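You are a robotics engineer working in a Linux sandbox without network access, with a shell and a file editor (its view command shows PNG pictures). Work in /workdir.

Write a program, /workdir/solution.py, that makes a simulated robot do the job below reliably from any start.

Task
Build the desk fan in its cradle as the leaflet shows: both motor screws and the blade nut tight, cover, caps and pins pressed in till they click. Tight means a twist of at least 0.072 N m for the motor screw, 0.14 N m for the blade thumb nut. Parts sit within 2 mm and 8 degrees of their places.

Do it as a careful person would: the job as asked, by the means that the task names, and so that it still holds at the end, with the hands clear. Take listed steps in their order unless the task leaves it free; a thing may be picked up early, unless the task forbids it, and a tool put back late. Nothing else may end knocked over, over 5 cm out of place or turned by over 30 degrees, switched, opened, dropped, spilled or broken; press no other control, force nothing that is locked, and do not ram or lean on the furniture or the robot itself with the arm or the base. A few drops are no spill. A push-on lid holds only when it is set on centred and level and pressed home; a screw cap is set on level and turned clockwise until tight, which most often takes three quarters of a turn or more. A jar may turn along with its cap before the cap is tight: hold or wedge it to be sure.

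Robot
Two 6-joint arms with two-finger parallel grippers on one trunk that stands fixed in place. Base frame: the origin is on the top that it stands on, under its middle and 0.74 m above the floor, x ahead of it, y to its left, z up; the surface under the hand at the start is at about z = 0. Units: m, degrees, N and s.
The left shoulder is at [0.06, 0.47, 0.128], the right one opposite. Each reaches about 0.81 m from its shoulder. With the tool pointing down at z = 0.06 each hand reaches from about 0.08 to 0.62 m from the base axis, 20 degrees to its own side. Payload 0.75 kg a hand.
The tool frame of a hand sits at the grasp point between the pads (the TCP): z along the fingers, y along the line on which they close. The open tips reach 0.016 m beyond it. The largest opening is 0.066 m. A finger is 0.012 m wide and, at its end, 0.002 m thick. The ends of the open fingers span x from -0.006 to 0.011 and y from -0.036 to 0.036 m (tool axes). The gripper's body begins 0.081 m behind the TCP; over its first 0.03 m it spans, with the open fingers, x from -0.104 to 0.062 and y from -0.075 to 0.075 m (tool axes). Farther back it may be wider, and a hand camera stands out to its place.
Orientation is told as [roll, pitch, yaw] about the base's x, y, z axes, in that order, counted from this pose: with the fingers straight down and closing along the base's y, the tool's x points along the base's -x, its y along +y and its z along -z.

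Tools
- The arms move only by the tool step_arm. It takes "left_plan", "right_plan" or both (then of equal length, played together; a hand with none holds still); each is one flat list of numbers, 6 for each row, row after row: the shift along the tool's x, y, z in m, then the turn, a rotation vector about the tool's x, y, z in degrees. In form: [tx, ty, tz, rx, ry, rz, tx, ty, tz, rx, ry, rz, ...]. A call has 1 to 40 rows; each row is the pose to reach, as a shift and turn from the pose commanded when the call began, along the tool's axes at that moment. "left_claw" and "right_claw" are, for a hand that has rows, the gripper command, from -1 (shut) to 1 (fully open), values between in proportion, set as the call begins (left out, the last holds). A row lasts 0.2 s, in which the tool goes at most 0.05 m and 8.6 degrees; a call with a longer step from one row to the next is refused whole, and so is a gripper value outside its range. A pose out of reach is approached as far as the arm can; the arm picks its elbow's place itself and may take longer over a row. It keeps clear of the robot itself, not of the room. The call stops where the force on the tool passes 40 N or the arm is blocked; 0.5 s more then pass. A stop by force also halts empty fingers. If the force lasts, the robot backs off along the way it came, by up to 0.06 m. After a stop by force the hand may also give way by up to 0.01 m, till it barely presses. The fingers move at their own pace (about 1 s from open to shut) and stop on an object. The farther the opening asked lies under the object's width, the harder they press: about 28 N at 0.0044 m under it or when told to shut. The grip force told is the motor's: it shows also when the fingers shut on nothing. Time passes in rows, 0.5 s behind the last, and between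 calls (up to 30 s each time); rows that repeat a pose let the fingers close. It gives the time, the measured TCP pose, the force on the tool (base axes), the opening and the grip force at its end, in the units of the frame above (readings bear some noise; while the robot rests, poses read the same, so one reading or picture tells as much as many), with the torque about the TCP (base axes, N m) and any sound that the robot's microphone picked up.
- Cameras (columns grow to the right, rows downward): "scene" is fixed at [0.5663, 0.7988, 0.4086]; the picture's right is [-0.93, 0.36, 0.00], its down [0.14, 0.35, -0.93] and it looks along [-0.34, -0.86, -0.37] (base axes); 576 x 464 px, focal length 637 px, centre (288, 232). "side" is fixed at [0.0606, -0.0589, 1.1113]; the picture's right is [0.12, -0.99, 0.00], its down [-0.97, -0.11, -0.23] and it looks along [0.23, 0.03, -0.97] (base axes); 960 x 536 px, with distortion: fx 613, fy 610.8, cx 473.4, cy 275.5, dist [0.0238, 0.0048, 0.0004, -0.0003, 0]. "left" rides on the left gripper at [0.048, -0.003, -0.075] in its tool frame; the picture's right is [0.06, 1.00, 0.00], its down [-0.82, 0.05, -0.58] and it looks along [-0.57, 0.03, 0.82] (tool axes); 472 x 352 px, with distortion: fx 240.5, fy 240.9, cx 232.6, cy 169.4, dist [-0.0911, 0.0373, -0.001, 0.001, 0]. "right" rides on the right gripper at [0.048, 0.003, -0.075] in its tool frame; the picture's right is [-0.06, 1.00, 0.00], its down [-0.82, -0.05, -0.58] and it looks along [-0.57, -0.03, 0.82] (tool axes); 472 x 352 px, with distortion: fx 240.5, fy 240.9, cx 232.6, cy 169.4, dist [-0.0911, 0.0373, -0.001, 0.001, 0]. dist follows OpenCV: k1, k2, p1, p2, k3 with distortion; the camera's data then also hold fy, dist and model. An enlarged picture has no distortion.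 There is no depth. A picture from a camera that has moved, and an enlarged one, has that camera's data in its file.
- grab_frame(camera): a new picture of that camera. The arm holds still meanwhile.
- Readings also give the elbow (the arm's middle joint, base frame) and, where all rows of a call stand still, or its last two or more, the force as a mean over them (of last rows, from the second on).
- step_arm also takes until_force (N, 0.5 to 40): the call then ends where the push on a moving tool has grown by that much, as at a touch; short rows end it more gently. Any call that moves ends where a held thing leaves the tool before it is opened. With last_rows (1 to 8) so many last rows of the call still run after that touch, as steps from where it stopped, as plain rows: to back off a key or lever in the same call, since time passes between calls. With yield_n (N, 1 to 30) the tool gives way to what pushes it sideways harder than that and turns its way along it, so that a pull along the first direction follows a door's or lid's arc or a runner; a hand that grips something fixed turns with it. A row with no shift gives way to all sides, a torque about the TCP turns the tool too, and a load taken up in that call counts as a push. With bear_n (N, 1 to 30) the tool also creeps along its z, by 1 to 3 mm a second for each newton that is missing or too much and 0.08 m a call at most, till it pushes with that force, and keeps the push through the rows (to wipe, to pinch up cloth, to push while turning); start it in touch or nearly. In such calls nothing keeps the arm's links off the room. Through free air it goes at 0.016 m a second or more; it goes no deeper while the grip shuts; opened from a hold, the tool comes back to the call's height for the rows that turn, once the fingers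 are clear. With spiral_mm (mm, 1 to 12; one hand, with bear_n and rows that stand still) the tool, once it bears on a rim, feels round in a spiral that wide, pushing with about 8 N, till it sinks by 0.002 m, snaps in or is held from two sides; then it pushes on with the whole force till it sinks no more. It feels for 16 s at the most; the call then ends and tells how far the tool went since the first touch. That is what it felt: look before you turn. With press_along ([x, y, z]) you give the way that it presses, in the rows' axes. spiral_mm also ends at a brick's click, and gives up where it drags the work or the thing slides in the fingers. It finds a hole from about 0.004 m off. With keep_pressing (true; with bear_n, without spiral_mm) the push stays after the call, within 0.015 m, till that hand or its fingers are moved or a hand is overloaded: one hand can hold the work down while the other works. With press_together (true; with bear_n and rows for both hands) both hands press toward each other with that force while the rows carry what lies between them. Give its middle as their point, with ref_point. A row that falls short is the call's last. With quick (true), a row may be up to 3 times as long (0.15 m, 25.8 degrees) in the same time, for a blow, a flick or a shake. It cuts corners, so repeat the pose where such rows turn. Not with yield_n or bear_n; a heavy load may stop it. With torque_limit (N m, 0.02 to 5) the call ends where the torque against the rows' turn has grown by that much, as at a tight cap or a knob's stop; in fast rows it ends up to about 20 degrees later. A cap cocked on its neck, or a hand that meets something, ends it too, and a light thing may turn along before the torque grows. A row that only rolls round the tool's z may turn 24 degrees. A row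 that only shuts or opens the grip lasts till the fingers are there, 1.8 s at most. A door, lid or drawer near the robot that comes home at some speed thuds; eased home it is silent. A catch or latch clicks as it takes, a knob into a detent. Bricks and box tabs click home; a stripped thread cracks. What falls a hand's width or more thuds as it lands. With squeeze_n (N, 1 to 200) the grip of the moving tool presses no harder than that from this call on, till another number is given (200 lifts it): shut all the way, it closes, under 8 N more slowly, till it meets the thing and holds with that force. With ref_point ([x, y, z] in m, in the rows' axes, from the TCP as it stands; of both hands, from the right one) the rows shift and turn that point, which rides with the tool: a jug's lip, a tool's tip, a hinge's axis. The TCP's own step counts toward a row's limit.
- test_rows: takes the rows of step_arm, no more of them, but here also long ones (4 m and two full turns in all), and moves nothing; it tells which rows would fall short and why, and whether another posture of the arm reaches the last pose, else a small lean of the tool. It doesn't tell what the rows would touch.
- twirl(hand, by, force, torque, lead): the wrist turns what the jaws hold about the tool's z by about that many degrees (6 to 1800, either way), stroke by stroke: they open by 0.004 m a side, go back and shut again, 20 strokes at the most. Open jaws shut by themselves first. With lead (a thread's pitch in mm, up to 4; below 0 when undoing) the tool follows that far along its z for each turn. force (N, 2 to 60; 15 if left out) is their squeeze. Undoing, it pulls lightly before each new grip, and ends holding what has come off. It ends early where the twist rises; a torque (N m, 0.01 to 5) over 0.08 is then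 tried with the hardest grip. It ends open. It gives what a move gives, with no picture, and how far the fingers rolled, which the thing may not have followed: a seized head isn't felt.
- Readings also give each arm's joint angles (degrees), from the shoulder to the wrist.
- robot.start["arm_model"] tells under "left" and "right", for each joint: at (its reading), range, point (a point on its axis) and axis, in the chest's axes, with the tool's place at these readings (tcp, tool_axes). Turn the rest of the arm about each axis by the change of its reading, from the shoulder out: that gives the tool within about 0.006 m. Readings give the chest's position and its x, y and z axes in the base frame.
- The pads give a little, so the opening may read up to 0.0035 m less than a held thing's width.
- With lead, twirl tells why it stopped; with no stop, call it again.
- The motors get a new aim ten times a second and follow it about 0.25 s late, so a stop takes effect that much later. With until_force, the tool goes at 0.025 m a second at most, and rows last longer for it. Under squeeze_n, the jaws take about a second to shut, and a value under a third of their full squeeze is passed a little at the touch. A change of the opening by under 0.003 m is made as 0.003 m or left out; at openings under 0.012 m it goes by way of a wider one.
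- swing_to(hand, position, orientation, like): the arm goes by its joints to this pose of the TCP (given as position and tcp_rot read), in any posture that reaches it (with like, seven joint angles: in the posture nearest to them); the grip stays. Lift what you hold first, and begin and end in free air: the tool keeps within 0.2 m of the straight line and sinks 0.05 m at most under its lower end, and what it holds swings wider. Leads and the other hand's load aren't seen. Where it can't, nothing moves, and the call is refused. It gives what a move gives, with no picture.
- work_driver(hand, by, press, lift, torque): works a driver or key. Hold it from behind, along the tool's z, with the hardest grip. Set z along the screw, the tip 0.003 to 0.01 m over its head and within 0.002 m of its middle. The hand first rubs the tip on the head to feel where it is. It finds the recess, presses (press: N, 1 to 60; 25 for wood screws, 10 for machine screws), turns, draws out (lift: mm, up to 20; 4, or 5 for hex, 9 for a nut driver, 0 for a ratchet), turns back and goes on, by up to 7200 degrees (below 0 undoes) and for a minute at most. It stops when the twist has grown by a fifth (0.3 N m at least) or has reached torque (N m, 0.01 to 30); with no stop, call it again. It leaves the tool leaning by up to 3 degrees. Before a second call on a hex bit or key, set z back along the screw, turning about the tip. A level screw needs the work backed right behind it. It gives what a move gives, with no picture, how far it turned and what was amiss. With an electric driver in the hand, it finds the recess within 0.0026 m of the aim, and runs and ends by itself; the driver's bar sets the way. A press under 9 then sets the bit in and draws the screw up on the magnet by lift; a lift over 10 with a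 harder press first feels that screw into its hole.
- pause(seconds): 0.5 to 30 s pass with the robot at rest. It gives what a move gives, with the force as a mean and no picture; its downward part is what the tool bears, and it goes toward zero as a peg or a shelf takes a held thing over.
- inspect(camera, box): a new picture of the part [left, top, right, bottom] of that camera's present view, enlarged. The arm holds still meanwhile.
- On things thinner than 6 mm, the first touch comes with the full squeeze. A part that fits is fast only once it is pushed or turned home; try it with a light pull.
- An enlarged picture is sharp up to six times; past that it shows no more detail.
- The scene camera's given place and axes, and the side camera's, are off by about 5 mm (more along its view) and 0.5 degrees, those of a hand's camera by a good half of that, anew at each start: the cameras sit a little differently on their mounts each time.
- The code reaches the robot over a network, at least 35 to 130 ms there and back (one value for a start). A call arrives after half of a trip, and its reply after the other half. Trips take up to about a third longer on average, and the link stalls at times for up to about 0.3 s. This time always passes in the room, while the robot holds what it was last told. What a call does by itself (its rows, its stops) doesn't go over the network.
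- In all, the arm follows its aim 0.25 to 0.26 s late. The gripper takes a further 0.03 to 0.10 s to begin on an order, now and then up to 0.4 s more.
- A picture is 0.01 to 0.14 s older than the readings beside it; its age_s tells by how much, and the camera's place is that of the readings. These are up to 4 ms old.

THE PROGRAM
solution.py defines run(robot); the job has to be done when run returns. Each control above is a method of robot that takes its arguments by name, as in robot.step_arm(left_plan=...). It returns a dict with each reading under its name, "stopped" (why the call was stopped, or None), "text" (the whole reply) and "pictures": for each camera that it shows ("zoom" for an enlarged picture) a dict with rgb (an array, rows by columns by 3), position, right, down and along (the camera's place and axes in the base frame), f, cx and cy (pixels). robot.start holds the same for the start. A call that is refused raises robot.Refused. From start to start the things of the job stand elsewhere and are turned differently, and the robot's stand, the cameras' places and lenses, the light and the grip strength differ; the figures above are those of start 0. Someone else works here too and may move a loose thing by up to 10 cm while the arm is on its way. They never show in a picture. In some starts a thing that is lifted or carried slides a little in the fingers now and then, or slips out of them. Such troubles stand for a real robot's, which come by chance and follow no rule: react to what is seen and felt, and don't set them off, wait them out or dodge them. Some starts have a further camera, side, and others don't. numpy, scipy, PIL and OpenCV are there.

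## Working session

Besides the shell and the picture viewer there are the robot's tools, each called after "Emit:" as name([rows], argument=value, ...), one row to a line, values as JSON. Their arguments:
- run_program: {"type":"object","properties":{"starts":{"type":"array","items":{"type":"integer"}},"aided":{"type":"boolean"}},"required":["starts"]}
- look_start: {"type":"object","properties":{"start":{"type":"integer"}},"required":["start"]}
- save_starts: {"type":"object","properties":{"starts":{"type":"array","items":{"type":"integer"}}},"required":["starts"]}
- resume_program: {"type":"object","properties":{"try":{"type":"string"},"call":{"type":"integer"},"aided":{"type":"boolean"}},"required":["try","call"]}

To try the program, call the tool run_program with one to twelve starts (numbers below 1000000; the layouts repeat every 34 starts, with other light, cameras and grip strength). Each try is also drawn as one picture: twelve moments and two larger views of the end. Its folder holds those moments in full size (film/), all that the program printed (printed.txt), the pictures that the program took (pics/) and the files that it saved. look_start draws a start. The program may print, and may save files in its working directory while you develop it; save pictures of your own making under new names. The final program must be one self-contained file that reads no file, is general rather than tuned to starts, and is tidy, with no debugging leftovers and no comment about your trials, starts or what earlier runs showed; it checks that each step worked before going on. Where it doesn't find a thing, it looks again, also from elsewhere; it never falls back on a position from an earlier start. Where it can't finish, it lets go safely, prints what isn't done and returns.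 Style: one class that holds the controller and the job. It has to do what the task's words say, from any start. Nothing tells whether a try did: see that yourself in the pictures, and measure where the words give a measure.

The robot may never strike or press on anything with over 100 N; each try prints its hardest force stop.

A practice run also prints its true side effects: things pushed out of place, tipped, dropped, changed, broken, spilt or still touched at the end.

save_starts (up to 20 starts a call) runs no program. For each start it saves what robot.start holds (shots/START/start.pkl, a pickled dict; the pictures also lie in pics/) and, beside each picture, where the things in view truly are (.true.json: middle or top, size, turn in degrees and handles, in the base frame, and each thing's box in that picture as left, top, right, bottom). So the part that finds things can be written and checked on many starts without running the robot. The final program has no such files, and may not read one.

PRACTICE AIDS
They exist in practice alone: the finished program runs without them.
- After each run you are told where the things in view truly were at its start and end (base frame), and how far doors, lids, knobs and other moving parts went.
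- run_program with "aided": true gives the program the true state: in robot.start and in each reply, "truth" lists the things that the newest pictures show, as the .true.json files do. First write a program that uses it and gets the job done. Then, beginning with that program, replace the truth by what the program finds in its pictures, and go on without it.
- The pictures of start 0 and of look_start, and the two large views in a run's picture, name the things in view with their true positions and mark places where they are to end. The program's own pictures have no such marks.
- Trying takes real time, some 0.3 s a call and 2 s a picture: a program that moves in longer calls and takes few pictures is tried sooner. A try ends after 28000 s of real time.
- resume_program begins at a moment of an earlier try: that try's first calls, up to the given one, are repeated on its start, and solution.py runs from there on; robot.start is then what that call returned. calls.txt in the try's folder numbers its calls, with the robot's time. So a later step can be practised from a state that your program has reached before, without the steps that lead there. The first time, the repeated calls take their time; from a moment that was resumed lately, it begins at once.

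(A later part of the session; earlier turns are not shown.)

```bash
cd /workdir; cat src/54_plan.py src/55_handle.py
```

```text
    # -------------------------------------------------------------- planning

    @staticmethod
    def grasps(thing, rough):
        """The ways to hold a thing, as tool poses in its frame; rough ones only serve to move it about the bench."""
        part, ways = thing.part, []
        spare = min(part.spare, 7 * MM) if rough else part.spare

        def add(ends, cost=0.0, width=part.width, spare=spare):
            ways.append(SimpleNamespace(pose=ends @ DOWN @ shift(*-FINGER_ENDS), width=width, opening=width + spare,
                                        cost=cost, rough=rough))

        if part is DRIVER:
            add(shift(*part.hold) @ turn(y=-14) @ shift(z=-0.014))
        elif part is ROTOR:
            for gap, closing, lean in itertools.product(range(106, 466, 72), ACROSS, (0, 15, -15, 30, -30)[:5 if rough else 1]):
                add(turn(z=gap) @ shift(5 * MM, 0, part.hold[2]) @ turn(z=closing) @ turn(y=lean))
        elif part is NUT and not rough:
            for closing in part.closings:
                add(shift(*part.hold) @ turn(z=closing) @ shift(-FINGER_ENDS[0]))
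        elif part is PIN or part.lies and tilt(thing.pose) > 30:
            slope, holds = tilt(thing.pose), part.holds if rough else part.holds[:1]
            if not 20 < slope < 160:
                holds = [(*hold[:3], skew, *hold[4:]) for hold in holds if not hold[3] for skew in range(0, 180, 30)]
            leans = range(-50, 51, 10) if slope < 160 else (30, -30)
            for (along, width, depth, skew, most, cost), lean, closing in itertools.product(holds, leans, ACROSS):
                lengthwise = depth < 0
                centre = shift(z=along * MM) @ turn(y=slope) @ turn(z=skew)
                ends = centre @ turn(y=lean) @ shift(0 if lengthwise else -lean / 20 * MM, 0, -depth * MM) @ turn(z=closing)
                if -lean <= most and (not lengthwise or 70 < slope < 100 and abs(lean) <= 20):
                    add(ends, cost, width * MM)
        else:
            offsets = {COVER.name: (0, 20, -20, 40, -40, 56, -56), BATTERY.name: (0, 13, -13, 25, -25)}.get(part.name, (0,))
            offsets = offsets if rough else offsets[:3 if part is COVER else 1]
            steepest = 60 if rough and part not in (HOUSING, GUARD) else 40
            rises = (0, 4.5) if rough and part in (NUT, WHEEL, BATTERY) else (0,)
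            for closing, lean, offset, rise in itertools.product(part.closings, range(-steepest, steepest + 1, 10), offsets, rises):
                ends = shift(*part.hold) @ turn(z=closing) @ shift(offset * MM, 0, (rise + 3 * abs(np.sin(lean * DEG))) * MM)
                add(ends @ turn(y=lean), abs(offset) / 8 + rise)
        return ways

    def ease(self, arm, poses, width, touching, brush=0.5):
        """How awkward it is for the arm to take the tool poses; infinite where it can't.

        brush: how deep (mm) the fingers may brush what stands beside them.
        """
        postures = []
        for pose in poses:
            postures.append(posture(arm.base, pose))
            if postures[-1] is None:
                return np.inf
        body, fingers = (gaps.min() / MM for gaps in self.clearance(arm, postures, width, None, touching, True))
        if body < 8 or fingers < -brush:
            return np.inf
        margins = np.minimum(postures - LOWEST, HIGHEST - postures).min(0) / DEG
        return (np.maximum(1 - margins / (10, 10, 22, 20, 22, 20), 0) ** 2).sum() * 6 \
            + max(1 - body / 30, 0) ** 2 * 3 + max(1 - fingers / 5, 0) ** 2 * 8 + ((180 - tilt(poses[0])) / 17) ** 2

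    @staticmethod
    def stale(thing, tool):
        """The cost of a tool pose for being like those that were tried on the thing before."""
        return 12 * sum(norm((tool - old)[:3, :3].ravel()) < 0.3 and norm((tool - old)[:3, 3]) < 0.012 for old in thing.tried)

    def picks(self, thing, rough=False, pose=None, ignore=()):
        """The feasible ways to take the thing up, the easiest first: (cost, arm, grasp)."""
        there = thing if pose is None else SimpleNamespace(part=thing.part, pose=pose)
        picks = []
        for arm, grasp in itertools.product(self.arms, self.grasps(there, rough)):
            tool = there.pose @ grasp.pose
            cost = grasp.cost + self.ease(arm, [tool, tool @ shift(z=-0.05), raised(tool, 0.025)], grasp.opening,
                                          [thing.name, *ignore], 1 if rough else 0.5)
            if cost < np.inf:
                picks.append((cost + self.stale(thing, tool), arm, grasp))
        return sorted(picks, key=lambda pick: pick[0])

    def plan(self, thing, picks, seats, touching=()):
        """The best way to take the thing to one of the seats, or None."""
        best = None
        for cost, arm, grasp in picks[:80]:
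            for seat in seats if best is None or cost < best.cost - 0.1 else ():
                poses = [seat @ grasp.pose, raised(seat @ grasp.pose, 0.045)]
                total = cost + self.ease(arm, poses, grasp.width + 6 * MM, [thing.name, *touching])
                if total < (best.cost if best else np.inf):
                    best = SimpleNamespace(cost=total, arm=arm, grasp=grasp, seat=seat)
        return best

    def free_spots(self, thing):
        """Places on the bare bench with room for the thing, those between the arms first."""
        part = thing.part
        grid = np.array([(x, y, 0) for x in np.arange(-0.2, 0.21, 0.015) for y in np.arange(-0.36, 0.37, 0.015)])
        half = part.blocks[0, 4] * MM if part.fold in (1, 2) else max(part.radius, part.model.middle[2] + 4 * MM)
        room = self.gaps(grid, [thing.name]) - half
        between = (self.left.base[:3, 3] + self.right.base[:3, 3]) / 2 * (1, 1, 0) + (0.14, 0, 0)
        grid, costs = grid[room > 0.012], (norm(grid - between) + 6 * np.maximum(0.035 - room, 0))[room > 0.012]
        spots = []
        for spot in grid[np.argsort(costs)]:
            if all(norm(spot - other) > 0.045 for other in spots):
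                spots.append(spot)
        return spots[:24]

    def rests(self, thing, spot, attitude):
        """The thing's poses at a spot on the bench, turned all ways, that keep clear of the other things."""
        balls, poses = thing.part.balls, [shift(*spot) @ turn(z=yaw) @ attitude for yaw in range(0, 360, 30)]
        return [pose for pose in poses if (self.gaps(apply(pose, balls[:, :3]), [thing.name]) - balls[:, 3]).min() > 7 * MM]

    def plan_aside(self, thing, picks, seats, touching):
        """The best way to put the thing on the bare bench, so that it can go from there to one of the seats."""
        part, attitude, best = thing.part, shift(), (np.inf, None)
        if part.lies:
            attitude = lie(part, 0, -115 if tilt(thing.pose) > 160 else -part.lies[0][1])
            attitude = raised(attitude, -apply(attitude, part.model.points)[:, 2].min())
        for spot in self.free_spots(thing):
            ways = [self.plan(thing, picks, [rest]) for rest in self.rests(thing, spot, attitude)]
            for way in sorted(filter(None, ways), key=lambda way: way.cost):
                if not seats or tilt(attitude) > 100:
                    return way
                onward = self.plan(thing, self.picks(thing, pose=way.seat), seats, touching)
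                cost = onward.cost if onward else 100 + norm(spot[:2] - seats[0][:2, 3])
                if cost < 17:
                    return way
                best = min(best, (cost, way), key=lambda item: item[0])
        return best[1]

    @staticmethod
    def floor_of(thing):
        balls = thing.part.balls
        return min(thing.pose[2, 3], (apply(thing.pose, balls[:, :3])[:, 2] - balls[:, 3]).min())

    def pushes(self, thing, yaw):
        """The ways to set shut fingers behind a thing, to push it along the yaw."""
        own, floor = self.blocks[thing.name], self.floor_of(thing)
        aim = own[:4 if thing.part.lies else 1, :2].mean(0) * MM
        # Pushed from its tip, a pin may get up on its head.
        upsets = bool(thing.part.lies) and thing.pose[:3, 2] @ apply(turn(z=yaw), (1, 0, 0)) > 0.6
        for height in (2.5, 8):
            behind = apply(lying(*aim, yaw, floor + height * MM), np.arange(130)[:, None] * (-MM, 0, 0))
            x, y, z = behind[(self.gaps(behind, blocks=own) > 2 * MM).argmax()]
            for arm, flip, back, aside, gap in itertools.product(self.arms, (90, -90), (0, 15, -15, -30), (0, 20, -20, 40, -40), (4, 12, 24)):
                start = lying(x, y, yaw, z) @ shift(-gap * MM) @ turn(aside, -back) @ turn(z=flip) @ DOWN @ shift(*-FINGER_ENDS)
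                cost = height / 3 + gap / 10 + 12 * upsets + self.ease(arm, [start, start @ shift(z=-0.04)], 0, [])
                yield SimpleNamespace(cost=cost, arm=arm, start=start, opening=0, gap=gap * MM, pose=thing.pose)

    def pinches(self, thing):
        """The ways to pinch an oblong thing askew, which turns it some way, to drag it."""
        for arm, grasp, skew in itertools.product(self.arms, self.grasps(thing, True), (20, -20, 35, -35)):
            opening = (grasp.opening + 0.016 * np.sin(abs(skew) * DEG)) / np.cos(skew * DEG)
            if thing.part.fold in (1, 2) and opening < OPEN:
                ends = shift(*apply(thing.pose @ grasp.pose, FINGER_ENDS))
                skewed, turned = (ends @ turn(z=skew * share) @ inverse(ends) @ thing.pose for share in (1, 0.7))
                start = skewed @ grasp.pose
                cost = self.ease(arm, [start, start @ shift(z=-0.04)], opening, [thing.name], 1.5)
                yield SimpleNamespace(cost=cost, arm=arm, start=start, opening=opening, gap=0, pose=turned)

    def plan_shove(self, thing):
        """The best way to slide a thing to where it can be taken up, or None."""
        centres, radii = apply(thing.pose, thing.part.balls[:, :3]), thing.part.balls[:, 3]
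        pinches, best = list(self.pinches(thing)), None
        for yaw in range(0, 360, 30):
            along, runs = apply(turn(z=yaw), (1, 0, 0)), np.arange(0, 0.1, 0.003)
            sunk = np.array([(radii - self.gaps(centres + along * run, [thing.name])).max() for run in runs])
            under = self.middle(thing) * (1, 1, 0) + (0, 0, max(self.floor_of(thing) - 9 * MM, 0)) + along * runs[:, None]
            borne = (self.gaps(under, [thing.name]) < 0) | (under[:, 2] == 0)
            free = runs[(sunk > max(sunk[0], 0) + MM) | (borne < borne[0])].min(initial=1)
            ways = sorted([*self.pushes(thing, yaw), *pinches], key=lambda way: way.cost)[:20] if free > 0.008 else []
            for run in [run for run in (0.008, 0.015, 0.025, 0.05, 0.09) if run < free]:
                ends = [shift(*along * (run + way.gap)) @ way.start for way in ways]
                costs = [way.cost + self.stale(thing, way.start) + run / 0.03
                         + self.ease(way.arm, [end, blend(way.start, end, 0.5), end @ shift(z=-0.04)], way.opening, [thing.name], 1.5)
                         for way, end in zip(ways, ends)]
                if min(costs) < (best.cost if best else np.inf):
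                    way, end = ways[np.argmin(costs)], ends[np.argmin(costs)]
                    pose = shift(*along * run) @ way.pose
                    cost = min(costs) + min((pick[0] for pick in self.picks(thing, True, pose)), default=100)
                    if cost < (best.cost if best else np.inf):
                        best = SimpleNamespace(**{**vars(way), "cost": cost, "end": end, "pose": pose})
        return best

    # -------------------------------------------------------------- handling

    def pick(self, arm, thing, grasp):
        """Takes the thing up, steered by the camera."""
        part = thing.part
        self.park(self.other(arm))
        self.remember(arm, thing)
        self.set_claw(arm, grasp.opening)
        depth = max(self.blocks[thing.name][:, 6].max() * MM - apply(thing.pose @ grasp.pose, FINGER_ENDS)[2], 0)
        thing.tried.append(thing.pose @ grasp.pose)
        self.travel(arm, thing.pose @ grasp.pose @ shift(z=-depth - 0.035), rest=2)
        if not self.locate(arm, thing, 10):
            raise Trouble(f"the {part.name} isn't where it was")
        self.glide(arm, thing.pose @ grasp.pose @ shift(z=-0.018), rest=2)
        if not self.locate(arm, thing, 2) and not self.locate(arm, thing, 6):
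            raise Trouble(f"the {part.name} isn't where it was")
        goal = thing.pose @ grasp.pose
        self.settle(arm, goal @ shift(z=-0.011), 0.6 if part is ROTOR else 0.9, height=2)
        lag = arm.lag.copy()
        self.glide(arm, goal, 0.004, rest=2, push=self.pushing(arm, goal[:3, 3], 2 * (part is ROTOR)))
        if part is not ROTOR:
            self.settle(arm, goal, 0.9, height=0.7, tries=3)
        arm.lag = lag
        self.set_claw(arm, 0)
        pose = inverse(self.tool(arm)) @ thing.pose
        pose[1, 3] -= apply(pose @ grasp.pose, FINGER_ENDS)[1]
        arm.load = SimpleNamespace(thing=thing, part=part, pose=pose, taken=pose, width=grasp.width,
                                   home=self.tool(arm) @ pose, hold=inverse(pose))
        if grasp.rough and part.lies and 3 * MM < arm.width < 15 * MM:
            arm.load.width = arm.width
        if not self.holds(arm):
            arm.load = None
            self.set_claw(arm, grasp.opening)
            raise Trouble(f"the fingers missed the {part.name}")
        del self.blocks[thing.name]
        thing.since, thing.stuck = len(self.heard), False
        self.glide(arm, raised(self.tool(arm), 0.078 if part is DRIVER else 0.022), 0.005, rest=1)
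        if not self.check_load(arm) and not grasp.rough:
            raise Trouble(f"the {part.name} isn't seen in the fingers")

    def lower(self, arm, seat, entry):
        """Lowers the held thing onto the seat till it gets there or stops; returns how far (mm) it stays above."""
        load = arm.load
        push = self.pushing(arm, seat[:3, 3], 3)
        for stage in np.linspace(entry + 2, 0, int(entry / (20 if entry > 30 else 6)) + 2)[1:]:
            self.glide(arm, raised(seat, stage * MM) @ inverse(load.pose), 0.003, rest=2, push=push, learn=False)
            height = ((self.tool(arm) @ load.pose)[2, 3] - seat[2, 3]) / MM
            if height > stage + 2.5:
                break
        return height

    def insert(self, arm, guide, place, entry, proud):
        """Takes the held thing to its place in the guide's frame.

        entry: how far (mm) above its place it first meets something. proud: how far above it may stay.
        """
        load = arm.load

        def goal(height):
            return raised(guide.pose @ place, height * MM) @ inverse(load.pose)

        self.travel(arm, goal(entry + 22), rest=2)
        for attempt in range(13):
            for height in (entry + 8, entry + 2)[attempt > 0:]:
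                self.check_load(arm)
                if guide.part is not None and load.part not in (COVER, GUARD, PIN):
                    self.locate(arm, guide, 2)
                self.glide(arm, goal(height), 0.006, rest=2)
            nudge = shift(*apply(turn(z=137.5 * attempt), (0.65 * MM * np.sqrt(attempt), 0, 0)))
            self.settle(arm, nudge @ goal(entry + 2), 0.45, load.pose[:3, 3], 1.0)
            if self.lower(arm, nudge @ guide.pose @ place, entry) < proud:
                return
            self.relax(arm)
            self.glide(arm, goal(entry + 7), 0.004, rest=2, learn=False)
        raise Trouble(f"the {load.part.name} doesn't go in")

    def let_go(self, arm, back=0.03):
        load = arm.load
        self.relax(arm)
        self.note_thing(load.thing, self.tool(arm) @ load.pose)
        arm.load = None
        self.set_claw(arm, load.width + (4 if load.part is BATTERY else 24 if load.part is DRIVER else 7) * MM)
        self.glide(arm, self.tool(arm) @ shift(z=-back), 0.006, rest=2)

    def put_down(self, arm, seat, hold):
        """Sets the held thing down where it came from, or on the bare bench.

        hold: the tool's pose in the thing's frame as it was taken. If the thing has turned in the
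        fingers since, and has no way up or can't be levelled, the hand keeps to that.
        """
        load, thing = arm.load, arm.load.thing
        if thing.part in (DRIVER, SCREW) and tilt(seat) < 30:
            self.insert(arm, BENCH_TOP, seat, 68 if thing.part is DRIVER else 10, 6)
        else:
            self.travel(arm, raised(seat @ hold, 0.03), rest=2)
            self.check_load(arm)
            if tilt(seat) > 30 or posture(arm.base, seat @ inverse(load.pose)) is None:
                lowest = [(apply(pose, load.part.balls[:, :3])[:, 2] - load.part.balls[:, 3]).min()
                          for pose in (seat, seat @ hold @ load.pose)]
                seat = raised(seat @ hold @ load.pose, lowest[0] - lowest[1])
            self.glide(arm, raised(seat, 6 * MM) @ inverse(load.pose), 0.006, rest=2)
            self.lower(arm, seat, 3)
        self.let_go(arm, 0.09 if thing.part is DRIVER else 0.03)
        self.note_thing(thing, seat)

    def set_aside(self, thing, seats=(), touching=(), neighbours=True):
        """Moves a thing to the open bench, or else takes a step to make room for the fingers round it."""
        def cost(other, **options):
            return min((pick[0] for pick in self.picks(other, True, **options)), default=np.inf)

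        own = cost(thing)
        loose = [other for other in self.things if other is not thing and other.name in self.blocks
                 and not other.fitted and other.part not in (DRIVER, SCREW) and own > AWKWARD and neighbours]
        for other in sorted(loose, key=lambda other: self.gaps(self.middle(thing), blocks=self.blocks[other.name]))[:3]:
            if cost(thing, ignore=[other.name]) < own - 8 and cost(other) < own:
                return self.persist(other, self.set_aside, other, neighbours=False)
        way = self.plan_aside(thing, self.picks(thing, True), seats, touching) if own < np.inf else None
        slide = self.plan_shove(thing) if way is None or own > AWKWARD else None
        if slide and (way is None or slide.cost < own + 8):
            return self.shove(thing, slide)
        if way is None:
            raise Trouble(f"the fingers can't get at the {thing.part.name}")
        self.pick(way.arm, thing, way.grasp)
        self.put_down(way.arm, way.seat, way.grasp.pose)
        if thing.part.lies:
            self.find(thing)

    def stand_up(self, thing):
        """Puts a screw that has fallen back in the rack, or a tipped motor back on its base."""
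        if thing.part is SCREW:
            standing = [screw.pose[:3, 3] for screw in self.all_of(SCREW) if screw.pose is not None]
            seats = [shift(*spot) @ turn(z=yaw) for spot in POSTS[:4] if norm(standing - spot).min() > 0.01
                     for yaw in range(0, 360, 30)]
        else:
            seats = [rest for spot in self.free_spots(thing)[:6] for rest in self.rests(thing, spot, shift())]
        way = self.fetch(thing, seats, ["rack"])
        self.insert(way.arm, BENCH_TOP, way.seat, *(9, 5) if thing.part is SCREW else (3, 3))
        self.let_go(way.arm)
        thing.part = MOTOR if thing.part is TIPPED_MOTOR else thing.part
        self.note_thing(thing, way.seat)
        if not self.look_at(thing, True):
            raise Trouble(f"the {thing.part.name} doesn't stand")

    def shove(self, thing, way):
        """Slides a thing away from what is in the fingers' way."""
        arm = way.arm
        thing.tried.append(way.start)
        self.park(self.other(arm))
        self.remember(arm, thing)
        self.set_claw(arm, way.opening)
        self.travel(arm, way.start @ shift(z=-0.04), rest=2)
        self.settle(arm, way.start @ shift(z=-0.018), 0.9, height=2)
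        self.glide(arm, way.start, 0.004, rest=2, learn=False)
        self.set_claw(arm, 0)
        self.glide(arm, way.end, 0.003, rest=2, learn=False)
        self.set_claw(arm, way.opening)
        self.glide(arm, blend(way.end, way.start, 0 if way.opening else 0.15) @ shift(z=-0.04), 0.006, rest=1, learn=False)
        self.note_thing(thing, way.pose)
        self.find(thing)

    def fetch(self, thing, seats, touching):
        """Takes the thing up in a way that suits one of the seats, by way of the open bench if need be.

        A thing that will hide the housing is fetched only after a look at that from where the hand will be.
        """
        for relays in range(5):
            way = self.plan(thing, self.picks(thing), seats, touching)
            if way is not None and (way.cost < 24 or relays or thing.part in (SCREW, DRIVER)):
                if thing.part in (COVER, GUARD):
                    self.park(self.other(way.arm))
                    self.set_claw(way.arm, way.grasp.opening)
                    self.travel(way.arm, raised(way.seat @ way.grasp.pose, 0.04), rest=2)
                    self.locate(way.arm, self.the(HOUSING), 4)
                self.pick(way.arm, thing, way.grasp)
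                way.grasp.pose = inverse(way.arm.load.pose)
                way = self.plan(thing, [(0, way.arm, way.grasp)], seats, touching)
                if way is None:
                    raise Trouble(f"the {thing.part.name} has turned in the fingers")
                return way
            self.set_aside(thing, seats, touching)
        raise Trouble(f"no way to take the {thing.part.name} to its place")

    def thumb(self, thing, top):
        """Presses on the top (mm) of a thing with shut fingers till it snaps in, and a little harder; tells whether it did."""
        spot, near = apply(thing.pose, (0, 0, top * MM)), [other.name for other in self.things if other.fitted] + [thing.name]
        ways = [(each, lying(*spot[:2], yaw, spot[2]) @ DOWN @ shift(*-FINGER_ENDS)) for each in self.arms for yaw in range(0, 360, 30)]
        arm, goal = min(ways, key=lambda way: self.ease(way[0], [way[1], raised(way[1], 0.03)], 0, near)
                        + 4 * (norm(self.tool(way[0])[:3, 3] - spot) > 0.15))
        self.park(self.other(arm))
        self.set_claw(arm, 0)
        self.travel(arm, raised(goal, 0.025), rest=2)
        self.settle(arm, raised(goal, 0.005), 0.8)
        beyond = 0
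        for _ in self.press(arm, goal, FINGER_ENDS, range(3, 29, 2)):
            beyond += self.sounded("snap", thing.since)
            if beyond > 2:
                break
        self.relax(arm)
        self.glide(arm, raised(self.tool(arm), 0.03), 0.006, rest=2)
        return self.sounded("snap", thing.since)

    def sounded(self, sound, since):
        return any(sound in heard for heard in self.heard[since:])

    # -------------------------------------------------------------- recovery

    def recover(self):
        """Frees both hands and lifts them clear, after a step went wrong."""
        for arm in self.arms:
            if arm.load is not None and not self.holds(arm):
                thing, last = arm.load.thing, self.tool(arm) @ arm.load.pose
                self.note_thing(thing, raised(last, arm.load.home[2, 3] - last[2, 3]))
                arm.load, thing.fallen = None, True
            if self.room(arm, self.angles(arm)) < 0.02:
                self.relax(arm)
                if arm.load is None:
                    self.set_claw(arm, arm.width + 5 * MM)
                    self.send(arm, [arm.aim @ shift(z=-0.006 * i) for i in range(1, 7)])
                self.send(arm, [raised(arm.aim, 0.006 * i) for i in range(1, 7)])
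        for arm in self.arms:
            if arm.load is not None:
                self.park(self.other(arm))
                self.put_down(arm, arm.load.home, arm.load.hold)

    def give_up(self):
        """Lets go of what the hands hold: where it came from, or else straight below."""
        for _ in range(2):
                return self.recover()
        for arm in self.arms:
            if arm.load is not None:
                with contextlib.suppress(Trouble):
                    self.send(arm, [raised(arm.aim, -0.005 * i) for i in range(1, 41)], until_force=10)
                with contextlib.suppress(Trouble):
                    self.let_go(arm, 0.05)

    def persist(self, thing, step, *arguments, **options):
        """Does a step with a thing; if that goes wrong, looks for the thing afresh and tries again."""
        for attempt in range(6):
            try:
                if attempt:
                    self.recover()
                if thing is not None and (attempt or thing.pose is None):
                    self.find(thing)
                return step(*arguments, **options)
            except (Trouble, ValueError, cv2.error, self.robot.Refused) as trouble:
                print(f"{self.reply['clock']:.0f} s: {trouble}")
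                if attempt == 5:
                    raise
```

```bash
cd /workdir; cat src/60_job.py; cat src/12_parts.py | sed -n 1,164p
```

```text
    # ------------------------------------------------------------------- job

    def prepare(self):
        """Calibrates both arms and finds the leaflet."""
        self.park(self.right)
        self.match_readings()
        pictures = []
        for arm in self.arms:
            self.park(self.other(arm))
            self.calibrate(arm)
            self.go_and_see(arm, (0.19, 0, 0.03), 0.36, 0.15, (24, 10 * arm.side), 5)
            pictures.append(self.picture(arm))
        self.note_leaflet(pictures)

    def survey(self):
        """Finds the parts."""
        del self.things[1:]
        pictures = self.sweep(SPOTS)
        for part in (HOUSING, GUARD, COVER, ROTOR, MOTOR, BATTERY, BOARD, HUB, NUT, WHEEL):
            self.add_thing(part, self.detect(part, pictures))
        for spot in POSTS[:2]:
            self.add_thing(SCREW, shift(*spot))
        for _ in range(4):
            self.add_thing(PIN, None)
        self.find_pins(pictures)

    def in_the_way(self, pin):
        """Whether a pin lies in the cradle, on another part, or where the fan would keep the fingers from it."""
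        points = apply(pin.pose, np.linspace((0, 0, 0), (0, 0, 0.03), 6)) * (1, 1, 0)
        parts = [thing.name for thing in self.things if thing.part not in (PIN, DRIVER) and thing.pose is not None]
        if self.gaps(points, blocks=FAN).min() < 8 * MM:
            return True
        if self.gaps(points, blocks=np.vstack([self.blocks[name] for name in parts])).min() < 0 and self.picks(pin, True):
            return True
        self.blocks["fan"] = FAN
        picks = self.picks(pin, True, ignore=parts)
        del self.blocks["fan"]
        return sum(pick[0] < AWKWARD for pick in picks) < 5

    def clear_up(self):
        """Moves the pins that are in the way to the open bench."""
        def clear(pin):
            for _ in range(4):
                if not self.in_the_way(pin):
                    return
                self.set_aside(pin, holes)
            raise Trouble("a push pin is still in the way")

        holes = [shift(0.058 * a, 0.029 + 0.058 * b, 0.05) @ turn(z=yaw) for a, b in CORNERS[2:] for yaw in range(0, 360, 30)]
        if any(pin.pose is None for pin in self.all_of(PIN)):
            flat = [thing.pose[:2, 3] for thing in (self.the(ROTOR), self.the(HUB)) if thing.pose is not None]
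            self.find_pins(self.sweep([(0.02, 0.06), (0.02, -0.06), *flat]))
        for pin in self.all_of(PIN):
            if pin.pose is not None:
                self.persist(pin, clear, pin)

    def mount(self, thing, guide, spots, entry, proud):
        """Takes a thing to one of the spots (mm) on the guide and checks that it sits there."""
        if thing.part in (SCREW, TIPPED_MOTOR) and tilt(thing.pose) > 30:
            self.stand_up(thing)
        fold = thing.part.fold
        yaws = np.arange(0, 360, 360 / (fold if fold in range(1, 6) else 18))
        seats = [guide.pose @ shift(*np.array(spot) * MM) @ turn(z=yaw) for spot in spots for yaw in yaws]
        fan = [other.name for other in self.things if other.fitted and other.part is not PIN]
        before = guide.pose
        way = self.fetch(thing, seats, fan + ["plate", "brackets"])
        place = inverse(before) @ way.seat
        self.insert(way.arm, guide, place, entry, proud)
        return way.arm, place

    @staticmethod
    def place_of(thing, guide, spots, proud):
        """The place on the guide at which the thing sits, or at most that far (mm) above; None if there is none."""
        part, there, loose = thing.part, inverse(guide.pose) @ thing.pose, thing.part in (SCREW, PIN)
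        pitch = 360 / part.fold if part.fold in (1, 2, 4) else 1
        for spot in spots:
            place = shift(*np.array(spot) * MM) @ turn(z=round(heading(there) / pitch) * pitch)
            x, y, z = (apply(inverse(place) @ there, part.model.middle) - part.model.middle) / MM
            if np.hypot(x, y) < 3 + loose and z < proud + 1 + 2 * loose and tilt(there) < (22 if loose else 4) \
                    and abs(heading(inverse(place) @ there)) < 5:
                return place
        return None

    def look_again(self, arm, thing, guide):
        """Looks at a thing that was let go, and at its guide."""
        if not self.locate(arm, thing, 4, True):
            arm = self.look_at(thing, True)
            if arm is None:
                raise Trouble(f"the {thing.part.name} isn't seen at its place")
        if guide.part is not None:
            self.locate(arm, guide, 2)

    def fit_in(self, thing, guide, spots, entry, proud, top=None, deeper=0.0):
        """Puts a thing in its place. With a top (mm), it is then pressed there till it snaps in, that much deeper."""
        place = None if thing.stuck else self.place_of(thing, guide, spots, proud)
        if place is None:
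            arm, place = self.mount(thing, guide, spots, entry, proud)
            self.let_go(arm)
            if top is None:
                self.look_again(arm, thing, guide)
                if self.place_of(thing, guide, spots, proud) is None:
                    raise Trouble(f"the {thing.part.name} doesn't sit at its place")
        seat = guide.pose @ place
        if top is not None:
            self.note_thing(thing, seat)
            thing.stuck = not self.sounded("snap", thing.since) and not self.thumb(thing, top)
            if thing.stuck:
                raise Trouble(f"the {thing.part.name} doesn't snap in")
        if thing.part in (HOUSING, MOTOR):
            seat = lying(*thing.pose[:2, 3], heading(thing.pose), seat[2, 3])
        thing.fitted = True
        self.note_thing(thing, thing.pose if thing.part is SCREW else raised(seat, -deeper * MM))

    def put(self, thing, *arguments, **options):
        self.persist(thing, self.fit_in, thing, *arguments, **options)

    def hold_down(self, arm):
        """Presses shut fingers on the floor of the battery bay, so that the driver's magnet can't lift the fan."""
        spot = apply(self.the(HOUSING).pose, (0.008, -0.05, 0.042))
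        outward = lying(*spot[:2], np.degrees(np.arctan2(*(spot - arm.base[:3, 3])[1::-1])), spot[2])
        goal = outward @ turn(y=-28) @ turn(z=-150) @ DOWN @ shift(*-FINGER_ENDS)
        self.set_claw(arm, 0)
        self.travel(arm, goal @ shift(z=-0.03), rest=1)
        self.glide(arm, goal, 0.005, rest=2)
        list(self.press(arm, goal, FINGER_ENDS, (3, 5)))

    def drive_screw(self, arm, screw):
        """Sets the driver's bit in the screw and presses, which runs it, till its clutch clicks."""
        load, motor = arm.load, self.the(MOTOR)
        hole = min((apply(motor.pose, (x, 0, 0.0305)) for x in (0.026, -0.026)), key=lambda hole: norm(hole - self.middle(screw)))
        yaw = np.degrees(np.arctan2(*(hole - arm.base[:3, 3])[1::-1]))

        def goal(height):
            head = apply(screw.pose, (0, 0, 0.017)) if tilt(screw.pose) > 6 and height > 0 else hole
            return lying(*head[:2], yaw, hole[2] + height * MM) @ inverse(load.pose)

        self.travel(arm, goal(25), rest=3)
        for attempt in range(5):
            self.check_load(arm)
            if attempt:
                self.locate(arm, screw, 4, True)
            nudge = shift(*apply(turn(z=137.5 * attempt), (MM * np.sqrt(attempt), 0, 0)))
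            self.glide(arm, nudge @ goal(4), 0.005, rest=2)
            self.settle(arm, nudge @ goal(3), 0.4, load.pose[:3, 3], 1)
            self.glide(arm, raised(nudge @ goal(3), -6 * MM), 0.003, rest=2, push=self.pushing(arm, hole, 2), learn=False)
            since, heights = len(self.heard), []
            for height in self.press(arm, nudge @ goal(-3), load.pose[:3, 3], np.linspace(9, 17, 12), 4):
                heights.append(height)
                if self.sounded("click", since) or height < -9.5 or len(heights) > 5 and heights[-5] - height < 0.7:
                    break
            self.check_load(arm)
            self.relax(arm)
            start = self.tool(arm)
            self.glide(arm, raised(start, 0.014), 0.002, rest=1, learn=False)
            self.glide(arm, raised(start, 0.034), 0.006, rest=2)
            if self.sounded("click", since) and height < -3:
                self.note_thing(screw, shift(*hole - (0, 0, 0.022)))
                screw.tight = True
                return
        raise Trouble("a motor screw doesn't come tight")

    def drive_screws(self):
        driver, (arm, helper) = self.the(DRIVER), self.arms
        grasp = self.grasps(driver, False)[0]
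        self.park(helper)
        self.set_claw(arm, grasp.opening)
        self.travel(arm, driver.pose @ grasp.pose @ shift(z=-0.105), rest=2)
        self.locate(arm, driver, 14, True)
        self.pick(arm, driver, grasp)
        arm.load.home = lying(*apply(arm.load.home, (0, 0, 0.066))[:2], heading(driver.pose), driver.pose[2, 3])
        self.glide(arm, shift(-0.02) @ self.tool(arm), 0.005, rest=1)
        self.hold_down(helper)
        for screw in self.all_of(SCREW):
            if not screw.tight:
                self.drive_screw(arm, screw)
        self.relax(helper)
        self.glide(helper, self.tool(helper) @ shift(z=-0.035), learn=False)
        self.park(helper)
        self.put_down(arm, arm.load.home, arm.load.hold)

    def find_shaft(self):
        """Where the motor's shaft stands in the housing (mm)."""
        housing, motor = self.the(HOUSING), self.the(MOTOR)
        arm = self.look_at(motor)
        if arm is None or not self.locate(arm, housing, 2):
            raise Trouble("the motor isn't seen in the housing")
        return apply(inverse(housing.pose), apply(motor.pose, (0, 0, 0.025)))[:2] / MM

    def screw_nut(self):
        """Sets the nut on the shaft and turns it down, stroke by stroke, till it is tight."""
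        nut, housing, shaft = self.the(NUT), self.the(HOUSING), self.shaft
        fan = [thing.name for thing in self.things if thing.fitted]
        seats = [housing.pose @ shift(*shaft * MM, 0.0451) @ turn(z=yaw) for yaw in range(0, 360, 30)]
        way = self.fetch(nut, seats, fan)
        arm, wound = way.arm, np.degrees(posture(way.arm.base, way.seat @ way.grasp.pose)[5]) + 145
        self.insert(arm, housing, inverse(housing.pose) @ way.seat @ turn(z=wound), 4, 2.5)
        axis, ends = self.tool(arm) @ arm.load.pose, FINGER_ENDS * (0, 0, 1)
        self.note_thing(nut, axis)
        arm.load = None
        for stroke in range(12):
            list(self.press(arm, self.tool(arm), ends, (2,), 1))
            try:
                self.roll(arm, 145 - np.degrees(self.angles(arm)[5]), sink=MM, torque_limit=0.1)
            except Trouble as stop:
                if "torque" in str(stop) and stroke > 3 and self.tighten(arm):
                    break
            self.set_claw(arm, 0.036)
            self.roll(arm, -145 - np.degrees(self.angles(arm)[5]))
            goal = lying(*axis[:2, 3], heading(self.tool(arm) @ DOWN), housing.pose[2, 3] + 0.0441) @ DOWN @ shift(*-ends)
            self.settle(arm, goal, 0.7, ends, 1.5, 5)
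            self.set_claw(arm, 0)
            if not 0.02 < arm.width < 0.028:
                raise Trouble("the blade nut isn't on the shaft")
        else:
            raise Trouble("the blade nut doesn't come tight")
        self.relax(arm)
        self.set_claw(arm, 0.038)
        self.glide(arm, raised(self.tool(arm), 0.03), 0.006, rest=2)
        self.note_thing(nut, housing.pose @ shift(*shaft * MM, 0.0401) @ turn(z=heading(self.tool(arm))))
        nut.fitted = True

    def tighten(self, arm):
        """Turns the nut on slowly; tells whether the wrist's spring then bears well over the twist that is asked."""
        for _ in range(20):
            if np.degrees(self.angles(arm)[5]) > 158:
                break
            if self.roll(arm, 2, 2, 1) > 1.6:
                return True
        return False

    def set_screws(self):
        for screw, x in zip(self.all_of(SCREW), (26, -26)):
            self.put(screw, self.the(MOTOR), [(x, 0, 13)], 8.4, 2.5)

    def set_rotor(self):
        self.shaft = self.persist(None, self.find_shaft)
        self.put(self.the(ROTOR), self.the(HOUSING), [(*self.shaft, 30.1)], 19, 3)

    def set_pins(self):
        guard, holes = self.the(GUARD), [(58.2 * a, 58.2 * b, 4) for a, b in CORNERS]
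        for pin in self.all_of(PIN):
            self.put(pin, guard, holes, 15, 6, top=32, deeper=8)
            holes.remove(min(holes, key=lambda hole: norm(apply(guard.pose, np.array(hole) * MM) - pin.pose[:3, 3])))

    def steps(self):
        """The steps of the job by name, in their order."""
        the, put = self.the, self.put
        return {
            "finding the cradle": lambda: self.persist(None, self.prepare),
            "finding the parts": lambda: self.persist(None, self.survey),
            "clearing the cradle": lambda: self.persist(None, self.clear_up),
            "housing": lambda: put(the(HOUSING), BENCH_TOP, [(0, 0, 8)], 16.2, 3),
            "motor": lambda: put(the(MOTOR), the(HOUSING), [(0, 29, 3)], 12.1, 3),
            "setting the motor screws": self.set_screws,
            "tightening the motor screws": lambda: self.persist(None, self.drive_screws),
            "rotor": self.set_rotor,
            "blade nut": lambda: self.persist(the(NUT), self.screw_nut),
            "battery": lambda: put(the(BATTERY), the(HOUSING), [(-29, -72, 38.5)], 7, 1.4),
            "speed board": lambda: put(the(BOARD), the(HOUSING), [(38, -72, 42)], 5, 2.5),
            "battery cover": lambda: put(the(COVER), the(HOUSING), [(0, -70.5, 41)], 13, 2.4, top=19),
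            "speed wheel cap": lambda: put(the(WHEEL), the(HOUSING), [(38, -72, 61.5)], 10, 5.5, top=13),
            "front guard": lambda: put(the(GUARD), the(HOUSING), [(0, 29, 41)], 6, 3),
            "push pins": self.set_pins,
            "hub cap": lambda: put(the(HUB), the(GUARD), [(0, 0, 25)], 3, 3.5, top=11),
        }

    def build(self):
        """Does the job; where it can't finish, lets go and tells what isn't done."""
        steps = self.steps()
        try:
            for name in list(steps):
                steps[name]()
                del steps[name]
            print("The fan is built.")
        except Exception as trouble:
            print(f"Not done ({trouble}): {', '.join(steps)}.")
            self.give_up()
        for arm in self.arms:
            with contextlib.suppress(Trouble):
                self.park(arm)


def run(robot):
    FanBuilder(robot).build()


CORNERS = list(itertools.product((1, -1), repeat=2))


def cradle_drawing():
    faces, tubes, lines = [(8, LIGHT, oblong(-79.5, 79.5, -111.5, 111.5)), (5.8, LIGHT, oblong(116.9, 149.2, -118, 118))], [], []
    for a, b in CORNERS:
        bracket = np.array([(77.65, 68.4), (77.65, 106.8), (40.4, 106.8), (40.4, 99.95), (70.8, 99.95), (70.8, 68.4)]) * (a, b)
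        faces += [(8, DARK, bracket[::a * b]), (17, None, bracket)]
        lines.append((DARK, *np.c_[bracket[:3], [24.2] * 3][::a * b]))
    for y in range(-100, 101, 40):
        faces += [(30, None, disc(6.8, 133.05, y)), (5.8, DARK, disc(6.8, 133.05, y))]
        tubes.append(post(6.8, 5.8, 30, DARK, 133.05, y))
    return drawing(2.5, faces, tubes, lines)


def housing_drawing():
    shell = oblong(-70, 70, -99, 99, 6)
    faces = [(46, LIGHT, shell, oblong(-66.8, 66.8, -37.8, 95.7, 1), oblong(-66.8, 66.8, -95.7, -41, 1)),
             (0.9, GREEN, shell), (39, None, oblong(-69, 69, -98, -39)),
             (38.2, LIGHT, disc(66.6, 0, 29), disc(64.15, 0, 29)), (15.1, LIGHT, disc(17.3, 0, 29), disc(15, 0, 29))]
    faces += [(46, LIGHT, disc(7.5, 58 * a, 29 + 58 * b), disc(3.5, 58 * a, 29 + 58 * b)) for a, b in CORNERS]
    faces += [(22.2, LIGHT, disc(6.1, x, 29), disc(2.8, x, 29)) for x in (26, -26)]
    return drawing(1.5, faces)


def motor_drawing():
    ear = disc(7.2, 26)[np.r_[-22:23]]
    faces = [(24.3, ANY, disc(13.2)), (24.3, None, disc(14)), (27.1, BRASS, disc(5.9)), (46, None, disc(3)), (0, DARK, disc(14))]
    lines = []
    for s in (1, -1):
        faces.append((21.4, None, s * np.vstack([(10, -9.1), (20, -7.1), ear, (20, 7.1), (10, 9.1)]), disc(3.3, 26 * s)))
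        lines += [(LIGHT, *np.c_[s * ear, [21.4] * len(ear)]), rim(LIGHT, 21.4, disc(3.3, 26 * s)[::-1]),
                  (LIGHT, (12 * s, -9.1 * s, 21.4), (20 * s, -7.1 * s, 21.4)),
                  (LIGHT, (20 * s, 7.1 * s, 21.4), (12 * s, 9.1 * s, 21.4))]
    return drawing(1, faces, [post(3, 29, 44, ANY)], lines)


def tipped_motor_drawing():
    tubes = [post(14, 1.3, 23.7, ANY), post(3, 27.4, 45.5, ANY), post(5.7, 24.3, 27.4, BRASS)]
    return drawing(1, (), tubes, [rim(ANY, z, disc(r)) for z, r in ((1.3, 14.1), (5, 14), (24.2, 13.6), (27.4, 5.7), (45.5, 2.9))])


def screw_drawing():
    rims = [rim(ANY, z, disc(r)) for z, r in ((17, 2.85), (17, 3.6), (15.7, 4.5), (12.9, 4.5), (0.8, 2.4))]
    return drawing(0.5, (), [post(4.5, 12.9, 15.7, ANY), post(2.48, 0.8, 12.9, ANY)], rims)


def rotor_drawing():
    blade = [(27, -17, 1.6), (49.2, -22.2, 1.6), (59.2, -14.7, 1.6), (59.9, 11.9, 10), (51.2, 16.9, 10), (13, 0.6, 10)]
    lines = [(LIGHT, *edge) for edge in round_about(blade, 5) + round_about(np.c_[disc(13)[1:11], [10] * 10], 5)]
    faces = [(6, None, face) for face in round_about([(13, -4), (56, 0), (59.9, 11.9), (51.2, 16.9), (13, 0.6)], 5)]
    return drawing(1.5, faces + [(10, None, disc(13))], (), lines + [rim(LIGHT, 10, disc(3)[::-1])])


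def nut_drawing():
    a = np.linspace(0, 2 * np.pi, 120, endpoint=False)
    lobes = (12.4 + 0.58 * np.cos(10 * a))[:, None] * np.c_[np.cos(a), np.sin(a)]
    return drawing(1, [(14, ORANGE, lobes), (2.5, ORANGE, lobes)], [post(12.8, 2.5, 14, ORANGE)])


def battery_drawing():
    return drawing(1.5, [(18, ROSY, oblong(-20.1, 20.1, -8.2, 8.2)), (17.5, None, oblong(-32.5, 32.5, -9.2, 9.2))],
                   [((-30, y, 9), (30, y, 9), 9.2, 9.2, TEAL) for y in (9.2, -9.2)])


def board_drawing():
    faces = [(1.6, GREEN, oblong(-22, 22, -17, 17), disc(1.9, 16), disc(1.9, -16)), (11, (1, -0.5, 0.5), disc(8.2)), (28, None, disc(2.9))]
    return drawing(1, faces, [post(2.9, 12, 25, BRASS)], [rim(BRASS, 28, disc(1.6))])


def cover_drawing():
    shell = oblong(-70, 70, -28.5, 28.5, 6)
    return drawing(1.5, [(19, LIGHT, shell, disc(4.2, 38, -1.6)), (6, LIGHT, shell)])


def wheel_drawing():
    return drawing(1, [(13, ANY, disc(12.7)), (10, None, disc(14.2)), (0, ANY, disc(14.1))], [post(13.9, 0, 11, ANY)])


def guard_drawing():
    shell = oblong(-70, 70, -70, 70, 6)
    return drawing(1.5, [(19, LIGHT, shell, disc(64.1), *[disc(4.4, 58.2 * a, 58.2 * b) for a, b in CORNERS]),
                         (6, LIGHT, shell), (19, None, disc(65)), (28.2, LIGHT, disc(20.1), disc(16.5))])


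def pin_drawing():
    tubes = [post(6.45, 23.5, 30.5, ANY), post(2.7, 2.6, 23.5, ANY), ((0, 0, 0), (0, 0, 2.6), 1.4, 2.7, ANY)]
    return drawing(0.8, (), tubes, [rim(ANY, 32, disc(5.4)), rim(ANY, 23.5, disc(6.45)), rim(ANY, 0, disc(1.4))])


def hub_drawing():
    pale = (0, 0.3, 0.7)
    return drawing(1.2, [(9.2, ORANGE, disc(19.1)), (5.8, ORANGE, disc(19.1))], (),
                   [rim(pale, 11, disc(11.4)), rim(pale, 11, disc(10.6)[::-1])])


def driver_drawing():
    """The electric driver, from the tip of its bit."""
    cross = np.vstack(round_about([(5, -1.2), (5, 1.2), (1.2, 1.2)], 4))
    pad = [(-20.3, y, z) for y, z in ((13, 126.1), (13, 190.3), (-13, 190.3), (-13, 126.1), (13, 126.1))]
    tubes = [post(5.9, 123, 210, BLUE, 14.6 * a, 14.8 * b) for a, b in CORNERS] + [post(3.3, 28, 58, ANY)]
    lines = [rim(LIGHT, 220.8, cross), (BLUE, *pad), (ANY, *np.c_[disc(3.2)[24:49], [13.3] * 25]), (ANY, (0, 0, 0), (0, 0, 0.1))]
    return drawing(2, [(216, None, oblong(-19.8, 19.8, -20.2, 20.2, 5.5))], tubes, lines, 116)


def part(name, model, blocks, fold, level, hold, width, spare=16, closings=None, lies=(), holds=()):
    """A kind of part, with its origin in the middle of its underside.

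    blocks: the room it takes, as in BENCH. fold: how often it repeats in a full turn (0: round).
    level: the height of its plainest edges as it lies on the bench.
    hold: where the fingers' ends go; width: how wide it is there; spare: how much wider they open.
    closings: the turns about z of the line on which they close, from y.
    lies: for a part with a head and a shank, how it may lie: the height of its middle and the tilt of its axis.
    holds: how it is then held, the first way to fit it and all to move it about: how far along its axis, the width there,
    how far under the axis, the fingers' turn from across it, their greatest lean toward its top, the cost.
    """
    balls = [np.c_[model.points, np.full(len(model.points), MM)][::max(len(model.points) // 70, 1)]]
    balls += [np.linspace((*a, ra), (*b, rb), 4) for a, b, ra, rb, _ in model.tubes]
    balls = np.vstack(balls)
    return SimpleNamespace(name=name, model=model, blocks=np.array(blocks, float), balls=balls, fold=fold, level=level,
                           radius=(norm(balls[:, :2]) + balls[:, 3]).max(),
                           hold=np.array(hold) * MM, width=width * MM, spare=spare * MM, lies=lies, holds=holds,
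                           closings=np.arange(0, 360, 15) if closings is None else closings)


def round_block(r, top):
    return 0, 0, 0, r, r, r, top


CRADLE = cradle_drawing()
LEAFLET = drawing(5, (), (), [(LIGHT, (85, 210, 152), (0, 210, 5), (0, -210, 5), (85, -210, 152))])
WHIRL = drawing(5, [(10, LIGHT, disc(61))])
ACROSS = (0, 180)
HOUSING = part("housing", housing_drawing(), [(0, 0, 0, 70, 99, 6, 46)], 1, 43, (0, 29, 6.5), 34.6,
               closings=(0, 180, 20, 160, 200, 340, 40, 140, 220, 320))
# Once the housing is in the cradle, the fingers may go between its walls.
HOLLOW = np.array([(0, 0, 0, 70, 99, 6, 3), (0, -68.5, 0, 69, 29.5, 0, 39), (0, 29, 0, 17.3, 17.3, 17.3, 15)]
                  + [(x, 0, 0, 1.6, 97, 0, 46) for x in (68.4, -68.4)] + [(0, y, 0, 68, 1.6, 0, 46) for y in (97.4, -39.4, -97.4)]
                  + [(58 * a, 29 + 58 * b, 0, 9, 9, 9, 46) for a, b in CORNERS] + [(x, 29, 0, 6, 6, 6, 22) for x in (26, -26)]
                  + [(x, 29 + y, 30 * i, 1.4, 18, 0, 38) for i, (x, y) in enumerate(disc(65)[::6])])
MOTOR = part("motor", motor_drawing(), [round_block(14, 27), (0, 0, 0, 33.2, 7.2, 7, 21.4), round_block(3, 46)], 2, 23,
             (0, 0, 14.5), 28, closings=(0, 180, 12, 168, 192, 348))
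TIPPED_MOTOR = part("tipped motor", tipped_motor_drawing(), [round_block(14, 46)], 0, 14, (0, 0, 37), 6, 12,
                    lies=[(14, 90), (22, 90)], holds=[(38, 6, 4, 0, 50, 0), (9, 28, 3, 0, 10, 3)])
SCREW = part("motor screw", screw_drawing(), [round_block(4.5, 17)], 0, 4, (0, 0, 12.5), 9, 10,
             lies=[(3.7, 80), (11.7, 80), (8.1, 180)], holds=[(14.3, 9, 3, 0, 50, 0), (14.3, 10.5, 3, 22, 50, 2), (14.3, 10.5, 3, -22, 50, 2)])
BLADES = [(*apply(turn(z=yaw), (x, y, 0))[:2], yaw, length, width, 4, 10) for yaw in range(0, 360, 72)
          for x, y, length, width in ((49, -2.5, 11, 19.5), (29, -4, 10, 13))]
ROTOR = part("rotor", rotor_drawing(), [round_block(20, 10), *BLADES], 5, 6, (0, 0, 6), 26, 6)
NUT = part("blade nut", nut_drawing(), [round_block(13, 14)], 10, 13, (0, 0, 4), 25.5, closings=np.arange(0, 360, 18))
BATTERY = part("battery", battery_drawing(), [(0, 0, 0, 33, 18.5, 6, 18)], 2, 13, (0, 0, 5.5), 37, closings=ACROSS)
BOARD = part("speed board", board_drawing(), [(0, 0, 0, 22, 17, 0, 13), round_block(3, 28)], 2, 3,
             (0, 0, 4.5), 16.4, 12)
COVER = part("battery cover", cover_drawing(), [(0, 0, 0, 70, 28.5, 6, 19)], 1, 19, (0, 0, 9), 57, 9, ACROSS)
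WHEEL = part("speed wheel cap", wheel_drawing(), [round_block(14, 13)], 0, 11, (0, 0, 4), 27.6)
GUARD = part("front guard", guard_drawing(), [(0, 0, 0, 70, 70, 6, 19), round_block(20, 28)], 4, 21, (0, 0, 21.5), 40)
PIN = part("push pin", pin_drawing(), [round_block(6.5, 32)], 0, 5, (0, 0, 27), 12.9, 10,
           lies=[(5, 80), (13, 80), (8, 97), (11, 63), (16, 180)],
           holds=[(27, 12.9, 4.5, 0, 50, 0), (27, 14.4, 4.5, 22, 50, 2), (27, 14.4, 4.5, -22, 50, 2), (18, 5.4, 3.5, 0, 50, 2),
                  (18, 6.9, 3.5, 22, 50, 4), (18, 6.9, 3.5, -22, 50, 4), (10, 5.4, 2.5, 0, 50, 4), (27.6, 9, -2.3, 90, 50, 5)])
HUB = part("hub cap", hub_drawing(), [round_block(19.1, 11)], 0, 10, (0, 0, 4), 38.2)
DRIVER = part("electric driver", driver_drawing(), [(0, 0, 0, 21, 21, 5, 220)], 1, 220, (0, 0, 157), 42, 24)
```

```bash
cd /workdir; ls runs/079_start56 | head -30; grep -n "^83[5-9]\|^840" runs/079_start56/calls.txt | cut -c1-400; grep -n "^ *83[5-9]" runs/079_start56/joints.txt | cut -c1-300; cat dev/py | head -60
```

```text
calls.txt
fan_built.py
film
film.png
joints.txt
log.txt
p
pics
printed.txt
solution.py
835:835 1261.0 s step_arm
836:836 1262.4 s step_arm
837:837 1263.4 s step_arm
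838:838 1264.9 s step_arm
839:839 1265.7 s swing_to
840:840 1266.7 s step_arm
358:835 right shove 32 0 63.367 17.849 66.779 0.958 86.579 89.543 -14.218 8.537 132.866 -3.403 81.421 -162.683 -13.935 7.91 132.645 -3.306 81.362 -162.347 -14.309 6.929 132.68 -3.502 81.295 -162.738
359:836 right settle 3 0 -13.935 7.91 132.645 -3.306 81.362 -162.347 -14.486 9.472 136.576 -3.644 76.775 -162.554 -14.681 9.035 136.521 -3.641 76.751 -162.582 -14.733 9.218 136.578 -3.771 76.633 -162.842
360:837 right settle 1 0 -14.681 9.035 136.521 -3.641 76.751 -162.582 -14.486 9.472 136.576 -3.644 76.775 -162.554 -14.673 9.45 136.606 -3.712 76.673 -162.647 -14.399 9.467 136.607 -3.769 76.637 -162.862
#!/bin/bash
# runs python from stdin inside dev with ol imported
cd /workdir/dev; (echo "from ol import *"; cat) > /workdir/dev/_t.py; python3 /workdir/dev/_t.py "$@"
```

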